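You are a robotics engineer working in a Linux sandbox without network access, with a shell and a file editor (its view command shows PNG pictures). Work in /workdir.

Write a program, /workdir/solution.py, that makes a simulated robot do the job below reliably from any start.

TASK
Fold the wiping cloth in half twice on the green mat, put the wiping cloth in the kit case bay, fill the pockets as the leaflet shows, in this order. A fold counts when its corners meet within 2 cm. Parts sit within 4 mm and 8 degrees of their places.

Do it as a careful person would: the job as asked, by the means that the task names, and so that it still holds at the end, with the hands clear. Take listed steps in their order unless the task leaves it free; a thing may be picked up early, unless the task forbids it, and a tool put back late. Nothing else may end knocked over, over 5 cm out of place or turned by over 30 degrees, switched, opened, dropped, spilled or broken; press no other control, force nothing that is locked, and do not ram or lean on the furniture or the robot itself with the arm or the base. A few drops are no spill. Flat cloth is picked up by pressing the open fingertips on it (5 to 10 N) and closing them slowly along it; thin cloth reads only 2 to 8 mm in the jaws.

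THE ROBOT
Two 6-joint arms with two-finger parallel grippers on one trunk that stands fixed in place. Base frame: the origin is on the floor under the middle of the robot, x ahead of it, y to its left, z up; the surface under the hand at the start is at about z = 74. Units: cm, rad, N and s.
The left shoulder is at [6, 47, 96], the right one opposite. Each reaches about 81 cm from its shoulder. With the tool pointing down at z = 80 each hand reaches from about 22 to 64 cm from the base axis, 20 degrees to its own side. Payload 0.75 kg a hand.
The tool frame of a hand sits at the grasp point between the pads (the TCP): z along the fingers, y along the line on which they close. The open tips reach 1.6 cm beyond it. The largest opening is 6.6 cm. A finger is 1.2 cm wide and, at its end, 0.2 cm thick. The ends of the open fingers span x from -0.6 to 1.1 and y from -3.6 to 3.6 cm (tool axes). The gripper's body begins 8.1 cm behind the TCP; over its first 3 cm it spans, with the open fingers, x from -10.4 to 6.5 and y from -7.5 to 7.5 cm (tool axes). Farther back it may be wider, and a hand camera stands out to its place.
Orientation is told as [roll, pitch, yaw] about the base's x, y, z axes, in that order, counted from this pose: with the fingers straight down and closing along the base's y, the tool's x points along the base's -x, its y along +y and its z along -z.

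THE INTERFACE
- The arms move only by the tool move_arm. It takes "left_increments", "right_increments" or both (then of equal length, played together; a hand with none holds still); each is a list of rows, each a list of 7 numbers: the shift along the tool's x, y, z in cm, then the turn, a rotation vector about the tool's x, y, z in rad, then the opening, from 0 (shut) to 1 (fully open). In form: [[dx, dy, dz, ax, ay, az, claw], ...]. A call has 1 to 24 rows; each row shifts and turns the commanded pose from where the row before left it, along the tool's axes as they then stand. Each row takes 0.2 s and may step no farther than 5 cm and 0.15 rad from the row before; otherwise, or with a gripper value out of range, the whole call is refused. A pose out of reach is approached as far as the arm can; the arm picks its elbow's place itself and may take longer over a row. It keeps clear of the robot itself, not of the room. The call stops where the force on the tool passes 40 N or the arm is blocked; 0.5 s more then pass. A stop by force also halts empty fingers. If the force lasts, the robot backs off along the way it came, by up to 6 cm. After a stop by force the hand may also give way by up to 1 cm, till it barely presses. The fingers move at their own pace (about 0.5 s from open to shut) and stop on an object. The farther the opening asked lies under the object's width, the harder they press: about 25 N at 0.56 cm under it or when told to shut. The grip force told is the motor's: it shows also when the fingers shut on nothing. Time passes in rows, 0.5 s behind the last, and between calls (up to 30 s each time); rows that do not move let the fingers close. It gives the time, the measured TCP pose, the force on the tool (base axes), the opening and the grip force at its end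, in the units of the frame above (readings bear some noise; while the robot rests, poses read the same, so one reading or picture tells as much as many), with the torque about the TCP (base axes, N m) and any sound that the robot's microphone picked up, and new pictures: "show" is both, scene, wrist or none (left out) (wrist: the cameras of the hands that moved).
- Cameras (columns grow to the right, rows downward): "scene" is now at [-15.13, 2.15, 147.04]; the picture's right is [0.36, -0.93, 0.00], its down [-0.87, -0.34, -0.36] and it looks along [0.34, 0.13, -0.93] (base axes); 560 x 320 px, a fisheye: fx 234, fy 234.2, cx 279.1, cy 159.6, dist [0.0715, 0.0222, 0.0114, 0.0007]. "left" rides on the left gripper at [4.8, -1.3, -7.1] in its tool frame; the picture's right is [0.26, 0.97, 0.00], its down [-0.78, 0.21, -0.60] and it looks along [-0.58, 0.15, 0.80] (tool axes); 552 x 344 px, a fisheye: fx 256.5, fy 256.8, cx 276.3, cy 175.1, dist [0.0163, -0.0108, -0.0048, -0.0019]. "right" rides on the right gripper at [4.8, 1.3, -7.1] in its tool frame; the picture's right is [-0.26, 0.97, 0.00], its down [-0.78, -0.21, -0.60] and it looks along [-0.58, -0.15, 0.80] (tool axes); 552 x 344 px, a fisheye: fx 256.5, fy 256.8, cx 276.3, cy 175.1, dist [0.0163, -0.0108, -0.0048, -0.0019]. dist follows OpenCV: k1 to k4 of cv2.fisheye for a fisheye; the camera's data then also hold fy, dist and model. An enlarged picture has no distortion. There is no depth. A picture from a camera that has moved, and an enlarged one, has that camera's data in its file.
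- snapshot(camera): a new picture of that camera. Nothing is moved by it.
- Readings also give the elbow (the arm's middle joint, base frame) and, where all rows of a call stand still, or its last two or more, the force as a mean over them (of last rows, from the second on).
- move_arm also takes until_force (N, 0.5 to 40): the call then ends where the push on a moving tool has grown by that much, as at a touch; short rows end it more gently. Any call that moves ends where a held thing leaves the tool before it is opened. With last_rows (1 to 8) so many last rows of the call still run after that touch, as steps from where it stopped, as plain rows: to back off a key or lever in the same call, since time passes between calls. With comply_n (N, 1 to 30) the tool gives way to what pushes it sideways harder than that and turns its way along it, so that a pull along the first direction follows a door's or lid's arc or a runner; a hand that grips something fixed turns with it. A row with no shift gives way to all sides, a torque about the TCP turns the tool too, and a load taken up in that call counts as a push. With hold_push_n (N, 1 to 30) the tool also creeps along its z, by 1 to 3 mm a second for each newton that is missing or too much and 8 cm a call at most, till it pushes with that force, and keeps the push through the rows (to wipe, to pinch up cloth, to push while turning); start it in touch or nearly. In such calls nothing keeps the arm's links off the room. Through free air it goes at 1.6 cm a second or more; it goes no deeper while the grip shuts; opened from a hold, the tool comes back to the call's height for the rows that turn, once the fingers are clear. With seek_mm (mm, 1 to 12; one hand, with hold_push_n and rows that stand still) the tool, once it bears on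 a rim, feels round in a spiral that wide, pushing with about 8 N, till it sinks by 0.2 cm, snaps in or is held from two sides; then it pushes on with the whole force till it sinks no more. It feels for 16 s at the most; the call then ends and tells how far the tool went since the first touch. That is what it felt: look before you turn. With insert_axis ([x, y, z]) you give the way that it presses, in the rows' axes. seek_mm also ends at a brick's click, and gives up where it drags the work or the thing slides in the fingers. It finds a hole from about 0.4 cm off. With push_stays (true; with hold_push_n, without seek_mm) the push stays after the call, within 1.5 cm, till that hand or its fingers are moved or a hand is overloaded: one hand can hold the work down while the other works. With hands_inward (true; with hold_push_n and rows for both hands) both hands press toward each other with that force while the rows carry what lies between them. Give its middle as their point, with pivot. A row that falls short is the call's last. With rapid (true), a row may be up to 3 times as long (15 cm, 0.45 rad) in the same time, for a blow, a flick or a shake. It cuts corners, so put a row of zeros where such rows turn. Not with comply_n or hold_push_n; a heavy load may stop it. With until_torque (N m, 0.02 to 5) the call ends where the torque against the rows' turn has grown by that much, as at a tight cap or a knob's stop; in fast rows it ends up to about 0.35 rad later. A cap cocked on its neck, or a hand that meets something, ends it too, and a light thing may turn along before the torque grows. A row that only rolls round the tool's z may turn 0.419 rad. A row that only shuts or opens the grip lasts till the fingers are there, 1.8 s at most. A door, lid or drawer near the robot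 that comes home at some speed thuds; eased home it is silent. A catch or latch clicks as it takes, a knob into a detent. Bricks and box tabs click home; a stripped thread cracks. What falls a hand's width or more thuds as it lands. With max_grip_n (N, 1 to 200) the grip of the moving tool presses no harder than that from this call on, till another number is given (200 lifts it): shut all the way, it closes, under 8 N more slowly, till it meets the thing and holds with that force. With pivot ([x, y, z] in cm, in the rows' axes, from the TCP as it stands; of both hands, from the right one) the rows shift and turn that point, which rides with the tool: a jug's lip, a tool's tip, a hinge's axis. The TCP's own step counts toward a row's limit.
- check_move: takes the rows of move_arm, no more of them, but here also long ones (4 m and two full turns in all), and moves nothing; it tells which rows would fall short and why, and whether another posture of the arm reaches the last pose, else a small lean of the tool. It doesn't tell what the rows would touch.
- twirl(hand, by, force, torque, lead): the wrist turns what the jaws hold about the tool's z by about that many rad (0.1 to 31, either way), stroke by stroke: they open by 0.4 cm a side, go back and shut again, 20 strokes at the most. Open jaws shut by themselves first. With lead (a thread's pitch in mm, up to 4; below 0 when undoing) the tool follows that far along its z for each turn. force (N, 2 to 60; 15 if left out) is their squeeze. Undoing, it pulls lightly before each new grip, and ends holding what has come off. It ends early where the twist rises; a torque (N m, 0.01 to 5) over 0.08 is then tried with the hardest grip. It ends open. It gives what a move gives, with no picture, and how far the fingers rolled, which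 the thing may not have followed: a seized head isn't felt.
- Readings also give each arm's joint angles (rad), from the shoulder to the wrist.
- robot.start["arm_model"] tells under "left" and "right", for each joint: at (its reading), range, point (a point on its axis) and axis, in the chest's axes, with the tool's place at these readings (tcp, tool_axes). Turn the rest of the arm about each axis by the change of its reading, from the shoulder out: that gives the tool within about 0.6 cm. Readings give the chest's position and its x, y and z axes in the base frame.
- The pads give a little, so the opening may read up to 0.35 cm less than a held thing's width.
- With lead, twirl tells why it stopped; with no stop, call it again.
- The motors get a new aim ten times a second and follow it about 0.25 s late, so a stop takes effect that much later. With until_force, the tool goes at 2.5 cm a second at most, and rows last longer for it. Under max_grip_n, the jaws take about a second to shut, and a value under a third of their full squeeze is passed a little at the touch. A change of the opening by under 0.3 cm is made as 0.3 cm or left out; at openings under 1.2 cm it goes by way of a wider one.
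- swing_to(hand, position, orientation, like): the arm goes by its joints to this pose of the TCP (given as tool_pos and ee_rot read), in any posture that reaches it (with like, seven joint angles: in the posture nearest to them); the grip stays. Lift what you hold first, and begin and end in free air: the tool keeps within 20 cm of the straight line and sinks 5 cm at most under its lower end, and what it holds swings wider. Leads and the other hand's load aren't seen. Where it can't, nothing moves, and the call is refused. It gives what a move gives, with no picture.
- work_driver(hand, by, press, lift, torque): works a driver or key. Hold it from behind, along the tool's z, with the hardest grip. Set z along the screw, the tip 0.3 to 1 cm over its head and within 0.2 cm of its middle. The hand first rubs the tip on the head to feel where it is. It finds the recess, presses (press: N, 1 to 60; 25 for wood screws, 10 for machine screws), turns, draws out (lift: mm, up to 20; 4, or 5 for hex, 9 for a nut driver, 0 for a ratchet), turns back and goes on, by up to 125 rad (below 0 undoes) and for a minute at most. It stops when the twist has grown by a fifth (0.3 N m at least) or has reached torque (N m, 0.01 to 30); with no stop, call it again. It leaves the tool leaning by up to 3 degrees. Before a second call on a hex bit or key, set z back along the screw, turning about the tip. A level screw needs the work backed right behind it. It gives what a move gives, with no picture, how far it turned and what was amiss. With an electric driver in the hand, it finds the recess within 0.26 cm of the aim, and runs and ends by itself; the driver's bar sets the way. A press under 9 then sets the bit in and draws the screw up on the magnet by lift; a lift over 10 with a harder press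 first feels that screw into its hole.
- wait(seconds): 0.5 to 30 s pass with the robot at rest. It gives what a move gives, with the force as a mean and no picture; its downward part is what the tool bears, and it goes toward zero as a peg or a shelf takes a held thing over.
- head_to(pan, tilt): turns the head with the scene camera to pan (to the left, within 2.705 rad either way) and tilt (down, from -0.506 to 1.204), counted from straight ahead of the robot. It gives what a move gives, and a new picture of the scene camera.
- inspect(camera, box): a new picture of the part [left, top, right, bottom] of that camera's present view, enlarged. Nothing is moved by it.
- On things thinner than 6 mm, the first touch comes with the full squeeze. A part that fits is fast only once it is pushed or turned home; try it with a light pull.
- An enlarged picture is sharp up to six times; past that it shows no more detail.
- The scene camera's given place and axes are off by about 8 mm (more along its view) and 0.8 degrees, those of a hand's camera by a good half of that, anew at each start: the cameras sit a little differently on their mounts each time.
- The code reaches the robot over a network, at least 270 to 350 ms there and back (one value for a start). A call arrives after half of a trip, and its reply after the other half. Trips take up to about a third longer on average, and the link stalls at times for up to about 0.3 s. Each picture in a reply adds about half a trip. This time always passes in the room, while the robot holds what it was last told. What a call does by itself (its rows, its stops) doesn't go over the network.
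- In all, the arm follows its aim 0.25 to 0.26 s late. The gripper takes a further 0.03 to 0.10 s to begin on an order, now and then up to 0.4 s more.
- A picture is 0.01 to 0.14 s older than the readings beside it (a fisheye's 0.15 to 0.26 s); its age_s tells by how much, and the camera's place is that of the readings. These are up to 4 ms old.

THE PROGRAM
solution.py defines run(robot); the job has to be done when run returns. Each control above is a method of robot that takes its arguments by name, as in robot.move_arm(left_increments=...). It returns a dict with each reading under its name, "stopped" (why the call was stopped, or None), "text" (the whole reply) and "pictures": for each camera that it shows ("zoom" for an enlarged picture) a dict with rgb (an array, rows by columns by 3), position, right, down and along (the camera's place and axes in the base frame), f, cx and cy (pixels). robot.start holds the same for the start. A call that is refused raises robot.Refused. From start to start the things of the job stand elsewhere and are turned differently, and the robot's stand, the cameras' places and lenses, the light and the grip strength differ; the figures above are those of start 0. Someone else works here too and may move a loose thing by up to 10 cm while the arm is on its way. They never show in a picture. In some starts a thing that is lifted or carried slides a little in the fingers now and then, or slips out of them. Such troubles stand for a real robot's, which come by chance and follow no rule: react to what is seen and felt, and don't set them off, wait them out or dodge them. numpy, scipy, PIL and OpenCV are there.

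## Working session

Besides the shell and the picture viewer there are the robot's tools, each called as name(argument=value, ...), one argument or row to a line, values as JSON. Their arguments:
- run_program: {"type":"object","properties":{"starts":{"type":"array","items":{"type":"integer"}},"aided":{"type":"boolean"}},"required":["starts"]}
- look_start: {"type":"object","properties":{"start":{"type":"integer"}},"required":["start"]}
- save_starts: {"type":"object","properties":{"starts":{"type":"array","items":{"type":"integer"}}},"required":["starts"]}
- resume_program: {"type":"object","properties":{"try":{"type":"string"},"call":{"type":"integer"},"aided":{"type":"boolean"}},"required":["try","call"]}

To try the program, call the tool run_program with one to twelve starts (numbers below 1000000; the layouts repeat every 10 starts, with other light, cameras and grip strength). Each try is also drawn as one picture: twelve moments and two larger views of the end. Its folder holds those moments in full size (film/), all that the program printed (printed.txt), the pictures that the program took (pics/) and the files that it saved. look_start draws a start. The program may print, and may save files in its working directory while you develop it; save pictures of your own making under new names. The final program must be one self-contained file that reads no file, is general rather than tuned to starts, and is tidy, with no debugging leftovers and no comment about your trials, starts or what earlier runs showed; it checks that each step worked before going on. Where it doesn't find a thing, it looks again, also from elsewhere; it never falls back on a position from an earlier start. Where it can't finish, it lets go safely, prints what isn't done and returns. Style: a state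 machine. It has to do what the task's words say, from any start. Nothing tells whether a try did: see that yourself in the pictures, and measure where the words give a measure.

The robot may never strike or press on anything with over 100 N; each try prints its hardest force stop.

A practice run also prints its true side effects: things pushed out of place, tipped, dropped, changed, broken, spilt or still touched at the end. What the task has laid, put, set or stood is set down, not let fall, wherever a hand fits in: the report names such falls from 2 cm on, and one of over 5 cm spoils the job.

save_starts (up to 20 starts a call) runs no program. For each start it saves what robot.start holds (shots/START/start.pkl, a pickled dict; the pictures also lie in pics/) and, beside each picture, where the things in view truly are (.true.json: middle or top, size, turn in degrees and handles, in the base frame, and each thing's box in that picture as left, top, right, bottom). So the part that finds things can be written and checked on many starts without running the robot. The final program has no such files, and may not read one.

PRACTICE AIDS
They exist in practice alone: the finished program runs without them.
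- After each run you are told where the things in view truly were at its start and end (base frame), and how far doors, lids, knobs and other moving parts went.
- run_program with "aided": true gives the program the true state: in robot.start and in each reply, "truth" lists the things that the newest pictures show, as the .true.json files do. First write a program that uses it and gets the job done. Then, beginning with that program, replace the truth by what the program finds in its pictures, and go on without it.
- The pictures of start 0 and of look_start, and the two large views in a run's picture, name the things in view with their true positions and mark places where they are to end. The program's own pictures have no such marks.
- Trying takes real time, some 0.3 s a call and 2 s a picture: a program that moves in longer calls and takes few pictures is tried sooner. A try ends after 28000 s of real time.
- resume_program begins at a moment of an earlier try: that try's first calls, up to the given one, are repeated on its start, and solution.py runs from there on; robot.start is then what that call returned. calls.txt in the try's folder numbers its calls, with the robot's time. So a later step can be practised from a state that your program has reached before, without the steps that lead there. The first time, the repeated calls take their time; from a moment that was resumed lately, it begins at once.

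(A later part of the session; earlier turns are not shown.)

run_program(
  starts=[1,12,23,30,45,56,67,78,89,92,106,113],
  aided=true,
)

```text
start 1: the program ran to its end; ended at 182 s after 95 calls; force stops 0; side effects: none; picture: runs/037_start1/film.png
truly, at the start (base frame, cm): wiping cloth middle [48.6, -0.1, 74.1], its own corners [[30.6, 15.3, 74.1], [33.2, -16.9, 74.1], [65.5, -14.9, 74.1], [62.9, 17.3, 74.1]], 100% lying open; green mat top [48.5, 0.0, 74.0], turned -90.0 degrees; kit case bay top [41.4, -34.6, 74.4], turned -110.0 degrees; kit case middle [46.9, -36.6, 76.0], turned -110.0 degrees; air duster can middle [58.2, 45.7, 78.8], turned 67.0 degrees; swab tube middle [27.6, 26.1, 78.2], turned 11.0 degrees; solvent bottle middle [38.5, 38.1, 78.2], turned -166.0 degrees; grease stick middle [49.1, 36.4, 77.7], turned -159.0 degrees; wipes box middle [48.0, 29.0, 76.9], turned 17.0 degrees; ferrule cleaner middle [68.4, 27.1, 78.0], turned -70.0 degrees; eye loupe middle [55.3, 38.1, 76.5], turned -148.0 degrees; dust cap pot middle [63.0, 27.1, 76.5], turned -57.0 degrees
truly, at the end (base frame, cm): wiping cloth middle [45.0, 6.1, 74.7], its own corners [[53.1, -1.8, 74.1], [52.4, 0.1, 74.8], [53.0, -0.7, 74.6], [52.4, -1.7, 74.3]], 26% lying open; green mat top [48.5, 0.0, 74.0], turned -90.0 degrees; kit case bay top [41.4, -34.6, 74.4], turned -110.0 degrees; kit case middle [46.9, -36.6, 76.0], turned -110.0 degrees; air duster can middle [58.2, 45.7, 78.8], turned 67.0 degrees; swab tube middle [27.6, 26.1, 78.2], turned 11.0 degrees; solvent bottle middle [38.5, 38.1, 78.2], turned -166.0 degrees; grease stick middle [49.1, 36.4, 77.7], turned -159.0 degrees; wipes box middle [48.0, 29.0, 76.9], turned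 17.0 degrees; ferrule cleaner middle [68.4, 27.1, 78.0], turned -70.0 degrees; eye loupe middle [55.3, 38.1, 76.5], turned -148.0 degrees; dust cap pot middle [63.0, 27.1, 76.5], turned -57.0 degrees; black coax plug middle [42.7, -56.6, 74.7], turned 86.0 degrees; black coax jumper middle [34.1, -59.0, 74.3]; yellow coax plug middle [50.3, -56.6, 74.7], turned -93.0 degrees; black coax plug middle [42.7, -61.4, 74.7], turned 85.0 degrees

start 12: the program ran to its end; ended at 158 s after 82 calls; force stops 0; side effects: kit cloth is still touched; picture: runs/037_start12/film.png
truly, at the start (base frame, cm): wiping cloth middle [46.5, 2.5, 74.1], its own corners [[28.0, 17.2, 74.1], [31.8, -14.9, 74.1], [63.9, -11.6, 74.1], [60.1, 20.4, 74.1]], 100% lying open; green mat top [48.5, 0.0, 74.0], turned -90.0 degrees; kit case bay top [45.9, -32.7, 74.4], turned -87.0 degrees; kit case middle [51.8, -32.4, 76.0], turned -87.0 degrees; air duster can middle [33.8, 42.9, 78.8], turned 108.0 degrees; swab tube middle [44.9, 26.8, 78.2], turned 20.0 degrees; solvent bottle middle [50.8, 31.5, 78.2], turned 27.0 degrees; grease stick middle [67.6, 42.3, 77.7], turned 81.0 degrees; wipes box middle [47.7, 41.4, 76.9], turned -134.0 degrees; ferrule cleaner middle [68.7, 27.5, 78.0], turned 110.0 degrees; eye loupe middle [54.2, 44.1, 76.5], turned -32.0 degrees; dust cap pot middle [31.1, 31.9, 76.5], turned -146.0 degrees
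truly, at the end (base frame, cm): wiping cloth middle [34.7, 2.0, 79.8], its own corners [[43.1, -11.1, 74.1], [24.2, 1.8, 81.3], [27.8, 2.4, 83.1], [42.0, -10.7, 74.2]], 30% lying open; green mat top [48.5, 0.0, 74.0], turned -90.0 degrees; kit case bay top [45.9, -32.7, 74.4], turned -87.0 degrees; kit case middle [51.8, -32.4, 76.0], turned -87.0 degrees; air duster can middle [33.8, 42.9, 78.8], turned 108.0 degrees; swab tube middle [44.9, 26.8, 78.2], turned 20.0 degrees; solvent bottle middle [50.8, 31.5, 78.2], turned 27.0 degrees; grease stick middle [67.6, 42.3, 77.7], turned 81.0 degrees; wipes box middle [47.7, 41.4, 76.9], turned -134.0 degrees; ferrule cleaner middle [68.7, 27.5, 78.0], turned 110.0 degrees; eye loupe middle [54.2, 44.1, 76.5], turned -32.0 degrees; dust cap pot middle [31.1, 31.9, 76.5], turned -146.0 degrees
    try: main(spy)
         ~~~~^^^^^
  File "solution.py", line 912, in main
    c=first(rig,mat,Y); c=c and second(rig,c,mat)
                                ~~~~~~^^^^^^^^^^^
  File "solution.py", line 898, in second
    if not fold_by_turning(rig,c,50.5): return
           ~~~~~~~~~~~~~~~^^^^^^^^^^^^
  File "solution.py", line 723, in fold_by_turning
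    seen = Cloth(rig, far + ahead * 3 + aside * 3, 14, width=20, yaw=heading(ahead)); C = tell(rig, 'top2')
  File "solution.py", line 498, in __init__
    raise Trouble("the cloth is not in view")
<run_path>.Trouble: the cloth is not in view

start 23: the program ran to its end; ended at 175 s after 95 calls; force stops 0; side effects: none; picture: runs/037_start23/film.png
truly, at the start (base frame, cm): wiping cloth middle [39.8, 6.1, 74.1], its own corners [[24.3, 23.9, 74.1], [22.4, -8.4, 74.1], [54.5, -10.9, 74.1], [56.5, 21.3, 74.1]], 100% lying open; green mat top [43.5, 5.0, 74.0], turned -90.0 degrees; kit case bay top [40.2, -36.2, 74.4], turned -89.0 degrees; kit case middle [46.1, -36.2, 76.0], turned -89.0 degrees; air duster can middle [51.9, 37.9, 78.8], turned -20.0 degrees; swab tube middle [30.0, 34.2, 78.2], turned 108.0 degrees; solvent bottle middle [65.4, 30.3, 78.2], turned 106.0 degrees; grease stick middle [59.5, 32.1, 77.7], turned -95.0 degrees; wipes box middle [35.9, 50.6, 76.9], turned -119.0 degrees; ferrule cleaner middle [23.8, 36.1, 78.0], turned 35.0 degrees; eye loupe middle [42.4, 40.3, 76.5], turned 45.0 degrees; dust cap pot middle [68.0, 43.3, 76.5], turned 7.0 degrees
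truly, at the end (base frame, cm): wiping cloth middle [46.1, 1.1, 74.6], its own corners [[54.1, -7.3, 74.1], [49.7, -6.9, 74.6], [50.3, -9.3, 75.4], [52.9, -8.3, 74.1]], 30% lying open; green mat top [43.5, 5.0, 74.0], turned -90.0 degrees; kit case bay top [40.2, -36.2, 74.4], turned -89.0 degrees; kit case middle [46.1, -36.2, 76.0], turned -89.0 degrees; air duster can middle [51.9, 37.9, 78.8], turned -20.0 degrees; swab tube middle [30.0, 34.2, 78.2], turned 108.0 degrees; solvent bottle middle [65.4, 30.3, 78.2], turned 106.0 degrees; grease stick middle [59.5, 32.1, 77.7], turned -95.0 degrees; wipes box middle [35.9, 50.6, 76.9], turned -119.0 degrees; ferrule cleaner middle [23.8, 36.1, 78.0], turned 35.0 degrees; eye loupe middle [42.4, 40.3, 76.5], turned 45.0 degrees; dust cap pot middle [68.0, 43.3, 76.5], turned 7.0 degrees; black coax plug middle [37.7, -51.6, 74.7], turned 86.0 degrees; yellow coax plug middle [45.3, -51.6, 74.7], turned -93.0 degrees; black coax jumper middle [29.1, -54.0, 74.3]; black coax plug middle [37.7, -56.4, 74.7], turned 85.0 degrees

start 30: the program ran to its end; ended at 187 s after 95 calls; force stops 0; side effects: none; picture: runs/037_start30/film.png
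truly, at the start (base frame, cm): wiping cloth middle [48.6, 9.9, 74.1], its own corners [[30.6, 25.3, 74.1], [33.3, -6.9, 74.1], [65.5, -4.9, 74.1], [62.9, 27.3, 74.1]], 100% lying open; green mat top [48.5, 10.0, 74.0], turned -90.0 degrees; kit case bay top [52.5, -25.8, 74.4], turned 86.0 degrees; kit case middle [46.6, -25.3, 76.0], turned 86.0 degrees; air duster can middle [72.6, 31.2, 78.8], turned -16.0 degrees; swab tube middle [32.3, 37.9, 78.2], turned -21.0 degrees; solvent bottle middle [58.7, 54.7, 78.2], turned -72.0 degrees; grease stick middle [49.1, 57.6, 77.7], turned 135.0 degrees; wipes box middle [37.7, 56.0, 76.9], turned -66.0 degrees; ferrule cleaner middle [59.5, 42.1, 78.0], turned 2.0 degrees; eye loupe middle [31.7, 58.3, 76.5], turned 137.0 degrees; dust cap pot middle [51.2, 33.6, 76.5], turned 147.0 degrees
truly, at the end (base frame, cm): wiping cloth middle [43.6, 5.0, 74.6], its own corners [[49.2, -4.6, 74.1], [50.0, -1.5, 74.6], [51.0, -3.1, 74.4], [48.7, -4.9, 74.1]], 27% lying open; green mat top [48.5, 10.0, 74.0], turned -90.0 degrees; kit case bay top [52.2, -28.6, 74.4], turned 85.0 degrees; kit case middle [46.3, -28.2, 76.0], turned 85.0 degrees; air duster can middle [72.6, 31.2, 78.8], turned -16.0 degrees; swab tube middle [32.3, 37.9, 78.2], turned -21.0 degrees; solvent bottle middle [58.7, 54.7, 78.2], turned -72.0 degrees; grease stick middle [49.1, 57.6, 77.7], turned 135.0 degrees; wipes box middle [37.7, 56.0, 76.9], turned -66.0 degrees; ferrule cleaner middle [59.5, 42.1, 78.0], turned 2.0 degrees; eye loupe middle [31.7, 58.3, 76.5], turned 137.0 degrees; dust cap pot middle [51.2, 33.6, 76.5], turned 147.0 degrees; black coax plug middle [42.7, -46.6, 74.7], turned 86.0 degrees; black coax jumper middle [34.1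, -49.0, 74.3]; black coax plug middle [42.7, -51.4, 74.7], turned 85.0 degrees; yellow coax plug middle [50.3, -46.6, 74.7], turned -93.0 degrees

start 45: the program ran to its end; ended at 187 s after 95 calls; force stops 0; side effects: none; picture: runs/037_start45/film.png
truly, at the start (base frame, cm): wiping cloth middle [51.0, 3.8, 74.1], its own corners [[34.1, 20.3, 74.1], [34.7, -12.0, 74.1], [67.0, -12.1, 74.1], [66.5, 20.2, 74.1]], 100% lying open; green mat top [48.5, 0.0, 74.0], turned -90.0 degrees; kit case bay top [45.5, -30.7, 74.4], turned -175.0 degrees; kit case middle [46.0, -36.6, 76.0], turned -175.0 degrees; air duster can middle [63.5, 35.5, 78.8], turned 47.0 degrees; swab tube middle [46.2, 27.2, 78.2], turned -122.0 degrees; solvent bottle middle [68.9, 28.1, 78.2], turned 156.0 degrees; grease stick middle [70.5, 36.6, 77.7], turned -84.0 degrees; wipes box middle [50.7, 36.4, 76.9], turned 174.0 degrees; ferrule cleaner middle [32.8, 40.3, 78.0], turned -67.0 degrees; eye loupe middle [73.7, 21.3, 76.5], turned -116.0 degrees; dust cap pot middle [35.2, 29.7, 76.5], turned 148.0 degrees
truly, at the end (base frame, cm): wiping cloth middle [44.8, 3.0, 74.6], its own corners [[53.5, -4.7, 74.1], [52.8, -1.4, 75.1], [54.0, -1.3, 74.9], [53.0, -5.3, 74.1]], 29% lying open; green mat top [48.5, 0.0, 74.0], turned -90.0 degrees; kit case bay top [45.5, -30.7, 74.4], turned -175.0 degrees; kit case middle [46.0, -36.6, 76.0], turned -175.0 degrees; air duster can middle [63.5, 35.5, 78.8], turned 47.0 degrees; swab tube middle [46.2, 27.2, 78.2], turned -122.0 degrees; solvent bottle middle [68.9, 28.1, 78.2], turned 156.0 degrees; grease stick middle [70.5, 36.6, 77.7], turned -84.0 degrees; wipes box middle [50.7, 36.4, 76.9],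 turned 174.0 degrees; ferrule cleaner middle [32.8, 40.3, 78.0], turned -67.0 degrees; eye loupe middle [73.7, 21.3, 76.5], turned -116.0 degrees; dust cap pot middle [35.2, 29.7, 76.5], turned 148.0 degrees; black coax plug middle [42.7, -56.6, 74.7], turned 86.0 degrees; black coax jumper middle [34.1, -59.0, 74.3]; yellow coax plug middle [50.3, -56.6, 74.7], turned -93.0 degrees; black coax plug middle [42.7, -61.4, 74.7], turned 85.0 degrees

start 56: the program ran to its end; ended at 180 s after 95 calls; force stops 0; side effects: none; picture: runs/037_start56/film.png
truly, at the start (base frame, cm): wiping cloth middle [43.2, 8.7, 74.1], its own corners [[24.7, 23.4, 74.1], [28.5, -8.7, 74.1], [60.6, -5.4, 74.1], [56.8, 26.6, 74.1]], 100% lying open; green mat top [43.5, 5.0, 74.0], turned -90.0 degrees; kit case bay top [38.0, -32.7, 74.4], turned -91.0 degrees; kit case middle [43.9, -32.8, 76.0], turned -91.0 degrees; air duster can middle [29.5, 54.3, 78.8], turned -9.0 degrees; swab tube middle [46.1, 38.1, 78.2], turned -157.0 degrees; solvent bottle middle [63.3, 42.7, 78.2], turned -18.0 degrees; grease stick middle [50.5, 29.3, 77.7], turned -138.0 degrees; wipes box middle [54.1, 36.0, 76.9], turned -44.0 degrees; ferrule cleaner middle [27.6, 43.0, 78.0], turned -79.0 degrees; eye loupe middle [36.3, 33.0, 76.5], turned 168.0 degrees; dust cap pot middle [27.9, 32.9, 76.5], turned 120.0 degrees; leaflet middle [72.6, -17.7, 87.3], turned -90.0 degrees
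truly, at the end (base frame, cm): wiping cloth middle [43.7, 5.8, 74.7], its own corners [[53.1, -0.8, 74.1], [51.7, 3.1, 75.4], [53.3, 2.5, 74.4], [52.3, -1.4, 74.2]], 26% lying open; green mat top [43.5, 5.0, 74.0], turned -90.0 degrees; kit case bay top [38.2, -35.4, 74.4], turned -92.0 degrees; kit case middle [44.1, -35.6, 76.0], turned -92.0 degrees; air duster can middle [29.5, 54.3, 78.8], turned -9.0 degrees; swab tube middle [46.1, 38.1, 78.2], turned -157.0 degrees; solvent bottle middle [63.3, 42.7, 78.2], turned -18.0 degrees; grease stick middle [50.5, 29.3, 77.7], turned -138.0 degrees; wipes box middle [54.1, 36.0, 76.9], turned -44.0 degrees; ferrule cleaner middle [27.6, 43.0, 78.0], turned -79.0 degrees; eye loupe middle [36.3, 33.0, 76.5], turned 168.0 degrees; dust cap pot middle [27.9, 32.9, 76.5], turned 120.0 degrees; black coax plug middle [37.7, -51.6, 74.7], turned 86.0 degrees; yellow coax plug middle [45.3, -51.6, 74.7], turned -93.0 degrees; black coax jumper middle [29.1, -54.0, 74.3]; black coax plug middle [37.7, -56.4, 74.7], turned 85.0 degrees

start 67: the program ran to its end; ended at 186 s after 95 calls; force stops 0; side effects: none; picture: runs/037_start67/film.png
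truly, at the start (base frame, cm): wiping cloth middle [43.6, 4.9, 74.1], its own corners [[25.6, 20.3, 74.1], [28.3, -11.9, 74.1], [60.5, -9.9, 74.1], [57.9, 22.3, 74.1]], 100% lying open; green mat top [43.5, 5.0, 74.0], turned -90.0 degrees; kit case bay top [32.6, -28.9, 74.4], turned -83.0 degrees; kit case middle [38.4, -28.1, 76.0], turned -83.0 degrees; air duster can middle [67.7, 31.7, 78.8], turned 178.0 degrees; swab tube middle [55.0, 39.2, 78.2], turned 94.0 degrees; solvent bottle middle [62.0, 41.6, 78.2], turned -97.0 degrees; grease stick middle [45.6, 43.5, 77.7], turned -135.0 degrees; wipes box middle [23.9, 32.2, 76.9], turned 119.0 degrees; ferrule cleaner middle [22.7, 38.9, 78.0], turned 66.0 degrees; eye loupe middle [36.2, 40.8, 76.5], turned 111.0 degrees; dust cap pot middle [40.4, 29.4, 76.5], turned 153.0 degrees
truly, at the end (base frame, cm): wiping cloth middle [42.2, 3.8, 74.8], its own corners [[47.3, -6.4, 74.1], [39.8, 9.4, 76.1], [55.4, -0.5, 74.3], [42.0, -7.7, 74.1]], 34% lying open; green mat top [43.5, 5.0, 74.0], turned -90.0 degrees; kit case bay top [32.5, -32.6, 74.4], turned -83.0 degrees; kit case middle [38.4, -31.8, 76.0], turned -83.0 degrees; air duster can middle [67.7, 31.7, 78.8], turned 178.0 degrees; swab tube middle [55.0, 39.2, 78.2], turned 94.0 degrees; solvent bottle middle [62.0, 41.6, 78.2], turned -97.0 degrees; grease stick middle [45.6, 43.5, 77.7], turned -135.0 degrees; wipes box middle [23.9, 32.2, 76.9], turned 119.0 degrees; ferrule cleaner middle [22.7, 38.9, 78.0], turned 66.0 degrees; eye loupe middle [36.2, 40.8, 76.5], turned 111.0 degrees; dust cap pot middle [40.4, 29.4, 76.5], turned 153.0 degrees; black coax plug middle [37.7, -51.6, 74.7], turned 86.0 degrees; yellow coax plug middle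 [45.3, -51.6, 74.7], turned -93.0 degrees; black coax jumper middle [29.1, -54.0, 74.3]; black coax plug middle [37.7, -56.4, 74.7], turned 85.0 degrees

start 78: the program ran to its end; ended at 186 s after 95 calls; force stops 0; side effects: none; picture: runs/037_start78/film.png
truly, at the start (base frame, cm): wiping cloth middle [48.6, -0.1, 74.1], its own corners [[30.6, 15.3, 74.1], [33.2, -16.9, 74.1], [65.5, -14.9, 74.1], [62.9, 17.3, 74.1]], 100% lying open; green mat top [48.5, 0.0, 74.0], turned -90.0 degrees; kit case bay top [41.8, -32.9, 74.4], turned -96.0 degrees; kit case middle [47.6, -33.5, 76.0], turned -96.0 degrees; air duster can middle [44.8, 29.6, 78.8], turned 157.0 degrees; swab tube middle [57.2, 37.9, 78.2], turned 38.0 degrees; solvent bottle middle [71.9, 23.8, 78.2], turned -29.0 degrees; grease stick middle [65.0, 27.0, 77.7], turned -102.0 degrees; wipes box middle [45.1, 46.9, 76.9], turned 16.0 degrees; ferrule cleaner middle [29.2, 33.0, 78.0], turned -178.0 degrees; eye loupe middle [36.5, 38.9, 76.5], turned -155.0 degrees; dust cap pot middle [30.0, 27.2, 76.5], turned 41.0 degrees
truly, at the end (base frame, cm): wiping cloth middle [41.1, 4.7, 75.1], its own corners [[48.1, -3.0, 74.1], [47.0, -2.7, 76.5], [47.3, -4.9, 76.3], [44.1, -3.0, 74.2]], 23% lying open; green mat top [48.5, 0.0, 74.0], turned -90.0 degrees; kit case bay top [41.8, -32.9, 74.4], turned -96.0 degrees; kit case middle [47.6, -33.5, 76.0], turned -96.0 degrees; air duster can middle [44.8, 29.6, 78.8], turned 157.0 degrees; swab tube middle [57.2, 37.9, 78.2], turned 38.0 degrees; solvent bottle middle [71.9, 23.8, 78.2], turned -29.0 degrees; grease stick middle [65.0, 27.0, 77.7], turned -102.0 degrees; wipes box middle [45.1, 46.9, 76.9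], turned 16.0 degrees; ferrule cleaner middle [29.2, 33.0, 78.0], turned -178.0 degrees; eye loupe middle [36.5, 38.9, 76.5], turned -155.0 degrees; dust cap pot middle [30.0, 27.2, 76.5], turned 41.0 degrees; black coax plug middle [42.7, -56.6, 74.7], turned 86.0 degrees; black coax jumper middle [34.1, -59.0, 74.3]; yellow coax plug middle [50.3, -56.6, 74.7], turned -93.0 degrees; black coax plug middle [42.7, -61.4, 74.7], turned 85.0 degrees

start 89: the program ran to its end; ended at 178 s after 95 calls; force stops 0; side effects: none; picture: runs/037_start89/film.png
truly, at the start (base frame, cm): wiping cloth middle [44.6, -0.9, 74.1], its own corners [[30.2, 17.8, 74.1], [26.3, -14.3, 74.1], [58.3, -18.8, 74.1], [62.2, 13.3, 74.1]], 100% lying open; green mat top [48.5, 0.0, 74.0], turned -90.0 degrees; kit case bay top [42.6, -38.0, 74.4], turned -76.0 degrees; kit case middle [48.4, -36.5, 76.0], turned -76.0 degrees; air duster can middle [40.0, 27.9, 78.8], turned 179.0 degrees; swab tube middle [34.0, 39.7, 78.2], turned -139.0 degrees; solvent bottle middle [31.2, 33.3, 78.2], turned 16.0 degrees; grease stick middle [50.8, 37.9, 77.7], turned -91.0 degrees; wipes box middle [58.6, 46.1, 76.9], turned -178.0 degrees; ferrule cleaner middle [54.2, 30.2, 78.0], turned -49.0 degrees; eye loupe middle [75.5, 21.2, 76.5], turned -29.0 degrees; dust cap pot middle [40.5, 35.8, 76.5], turned -48.0 degrees
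truly, at the end (base frame, cm): wiping cloth middle [45.1, 1.7, 74.6], its own corners [[53.2, -6.9, 74.1], [52.7, -2.5, 76.1], [54.5, -2.3, 74.3], [52.2, -7.2, 74.3]], 29% lying open; green mat top [48.5, 0.0, 74.0], turned -90.0 degrees; kit case bay top [42.6, -38.0, 74.4], turned -76.0 degrees; kit case middle [48.4, -36.5, 76.0], turned -76.0 degrees; air duster can middle [40.0, 27.9, 78.8], turned 179.0 degrees; swab tube middle [34.0, 39.7, 78.2], turned -139.0 degrees; solvent bottle middle [31.2, 33.3, 78.2], turned 16.0 degrees; grease stick middle [50.8, 37.9, 77.7], turned -91.0 degrees; wipes box middle [58.6, 46.1, 76.9], turned -178.0 degrees; ferrule cleaner middle [54.2, 30.2, 78.0], turned -49.0 degrees; eye loupe middle [75.5, 21.2, 76.5], turned -29.0 degrees; dust cap pot middle [40.5, 35.8, 76.5], turned -48.0 degrees; black coax plug middle [42.7, -56.6, 74.7], turned 86.0 degrees; black coax jumper middle [34.1, -59.0, 74.3]; yellow coax plug middle [50.3, -56.6, 74.7], turned -93.0 degrees; black coax plug middle [42.7, -61.4, 74.7], turned 85.0 degrees

start 92: the program ran to its end; ended at 160 s after 82 calls; force stops 0; side effects: kit cloth is still touched; picture: runs/037_start92/film.png
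truly, at the start (base frame, cm): wiping cloth middle [46.5, 2.5, 74.1], its own corners [[28.0, 17.2, 74.1], [31.8, -14.9, 74.1], [63.9, -11.7, 74.1], [60.1, 20.4, 74.1]], 100% lying open; green mat top [48.5, 0.0, 74.0], turned -90.0 degrees; kit case bay top [45.9, -32.8, 74.4], turned -87.0 degrees; kit case middle [51.8, -32.4, 76.0], turned -87.0 degrees; air duster can middle [33.8, 42.9, 78.8], turned 108.0 degrees; swab tube middle [44.9, 26.8, 78.2], turned 20.0 degrees; solvent bottle middle [50.8, 31.5, 78.2], turned 27.0 degrees; grease stick middle [67.7, 42.3, 77.7], turned 81.0 degrees; wipes box middle [47.7, 41.3, 76.9], turned -134.0 degrees; ferrule cleaner middle [68.7, 27.5, 78.0], turned 110.0 degrees; eye loupe middle [54.2, 44.1, 76.5], turned -32.0 degrees; dust cap pot middle [31.2, 31.9, 76.5], turned -146.0 degrees
truly, at the end (base frame, cm): wiping cloth middle [34.1, 3.2, 80.0], its own corners [[41.9, -9.5, 74.1], [27.7, 3.2, 79.9], [25.7, 4.2, 82.2], [40.8, -9.3, 74.2]], 29% lying open; green mat top [48.5, 0.0, 74.0], turned -90.0 degrees; kit case bay top [45.9, -32.8, 74.4], turned -87.0 degrees; kit case middle [51.8, -32.4, 76.0], turned -87.0 degrees; air duster can middle [33.8, 42.9, 78.8], turned 108.0 degrees; swab tube middle [44.9, 26.8, 78.2], turned 20.0 degrees; solvent bottle middle [50.8, 31.5, 78.2], turned 27.0 degrees; grease stick middle [67.7, 42.3, 77.7], turned 81.0 degrees; wipes box middle [47.7, 41.3, 76.9], turned -134.0 degrees; ferrule cleaner middle [68.7, 27.5, 78.0], turned 110.0 degrees; eye loupe middle [54.2, 44.1, 76.5], turned -32.0 degrees; dust cap pot middle [31.2, 31.9, 76.5], turned -146.0 degrees
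    try: main(spy)
         ~~~~^^^^^
  File "solution.py", line 912, in main
    c=first(rig,mat,Y); c=c and second(rig,c,mat)
                                ~~~~~~^^^^^^^^^^^
  File "solution.py", line 898, in second
    if not fold_by_turning(rig,c,50.5): return
           ~~~~~~~~~~~~~~~^^^^^^^^^^^^
  File "solution.py", line 723, in fold_by_turning
    seen = Cloth(rig, far + ahead * 3 + aside * 3, 14, width=20, yaw=heading(ahead)); C = tell(rig, 'top2')
  File "solution.py", line 498, in __init__
    raise Trouble("the cloth is not in view")
<run_path>.Trouble: the cloth is not in view

start 106: the program ran to its end; ended at 179 s after 95 calls; force stops 0; side effects: none; picture: runs/037_start106/film.png
truly, at the start (base frame, cm): wiping cloth middle [43.2, 8.7, 74.1], its own corners [[24.7, 23.4, 74.1], [28.5, -8.7, 74.1], [60.6, -5.5, 74.1], [56.8, 26.6, 74.1]], 100% lying open; green mat top [43.5, 5.0, 74.0], turned -90.0 degrees; kit case bay top [38.0, -32.7, 74.4], turned -91.0 degrees; kit case middle [43.9, -32.9, 76.0], turned -91.0 degrees; air duster can middle [29.5, 54.3, 78.8], turned -9.0 degrees; swab tube middle [46.2, 38.1, 78.2], turned -157.0 degrees; solvent bottle middle [63.3, 42.7, 78.2], turned -18.0 degrees; grease stick middle [50.5, 29.3, 77.7], turned -138.0 degrees; wipes box middle [54.2, 36.0, 76.9], turned -44.0 degrees; ferrule cleaner middle [27.6, 42.9, 78.0], turned -79.0 degrees; eye loupe middle [36.3, 33.0, 76.5], turned 168.0 degrees; dust cap pot middle [27.9, 32.9, 76.5], turned 120.0 degrees
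truly, at the end (base frame, cm): wiping cloth middle [41.7, 4.4, 75.0], its own corners [[40.0, -9.1, 74.1], [41.9, 5.4, 76.6], [52.9, 0.7, 74.2], [38.3, -8.3, 74.2]], 32% lying open; green mat top [43.5, 5.0, 74.0], turned -90.0 degrees; kit case bay top [38.0, -32.7, 74.4], turned -91.0 degrees; kit case middle [43.9, -32.9, 76.0], turned -91.0 degrees; air duster can middle [29.5, 54.3, 78.8], turned -9.0 degrees; swab tube middle [46.2, 38.1, 78.2], turned -157.0 degrees; solvent bottle middle [63.3, 42.7, 78.2], turned -18.0 degrees; grease stick middle [50.5, 29.3, 77.7], turned -138.0 degrees; wipes box middle [54.2, 36.0, 76.9], turned -44.0 degrees; ferrule cleaner middle [27.6, 42.9, 78.0], turned -79.0 degrees; eye loupe middle [36.3, 33.0, 76.5], turned 168.0 degrees; dust cap pot middle [27.9, 32.9, 76.5], turned 120.0 degrees; black coax plug middle [37.7, -51.6, 74.7], turned 86.0 degrees; yellow coax plug middle [45.3, -51.6, 74.7], turned -93.0 degrees; black coax jumper middle [29.1, -54.0, 74.3]; black coax plug middle [37.7, -56.4, 74.7], turned 85.0 degrees

start 113: the program ran to its end; ended at 189 s after 95 calls; force stops 0; side effects: none; picture: runs/037_start113/film.png
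truly, at the start (base frame, cm): wiping cloth middle [39.8, 6.1, 74.1], its own corners [[24.3, 23.9, 74.1], [22.4, -8.4, 74.1], [54.5, -10.9, 74.1], [56.5, 21.3, 74.1]], 100% lying open; green mat top [43.5, 5.0, 74.0], turned -90.0 degrees; kit case bay top [40.2, -36.2, 74.4], turned -89.0 degrees; kit case middle [46.1, -36.2, 76.0], turned -89.0 degrees; air duster can middle [51.9, 37.9, 78.8], turned -20.0 degrees; swab tube middle [30.0, 34.2, 78.2], turned 108.0 degrees; solvent bottle middle [65.4, 30.3, 78.2], turned 106.0 degrees; grease stick middle [59.5, 32.1, 77.7], turned -95.0 degrees; wipes box middle [35.9, 50.6, 76.9], turned -119.0 degrees; ferrule cleaner middle [23.8, 36.1, 78.0], turned 35.0 degrees; eye loupe middle [42.4, 40.3, 76.5], turned 45.0 degrees; dust cap pot middle [68.0, 43.3, 76.5], turned 7.0 degrees
truly, at the end (base frame, cm): wiping cloth middle [42.2, 6.3, 74.9], its own corners [[49.3, -1.7, 74.1], [49.6, 1.0, 76.4], [50.0, -0.3, 74.1], [47.4, -1.5, 74.3]], 22% lying open; green mat top [43.5, 5.0, 74.0], turned -90.0 degrees; kit case bay top [40.2, -36.2, 74.4], turned -89.0 degrees; kit case middle [46.1, -36.2, 76.0], turned -89.0 degrees; air duster can middle [51.9, 37.9, 78.8], turned -20.0 degrees; swab tube middle [30.0, 34.2, 78.2], turned 108.0 degrees; solvent bottle middle [65.4, 30.3, 78.2], turned 106.0 degrees; grease stick middle [59.5, 32.1, 77.7], turned -95.0 degrees; wipes box middle [35.9, 50.6, 76.9], turned -119.0 degrees; ferrule cleaner middle [23.8, 36.1, 78.0], turned 35.0 degrees; eye loupe middle [42.4, 40.3, 76.5], turned 45.0 degrees; dust cap pot middle [68.0, 43.3, 76.5], turned 7.0 degrees; black coax plug middle [37.7, -51.6, 74.7], turned 86.0 degrees; yellow coax plug middle [45.3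, -51.6, 74.7], turned -93.0 degrees; black coax jumper middle [29.1, -54.0, 74.3]; black coax plug middle [37.7, -56.4, 74.7], turned 85.0 degrees
```

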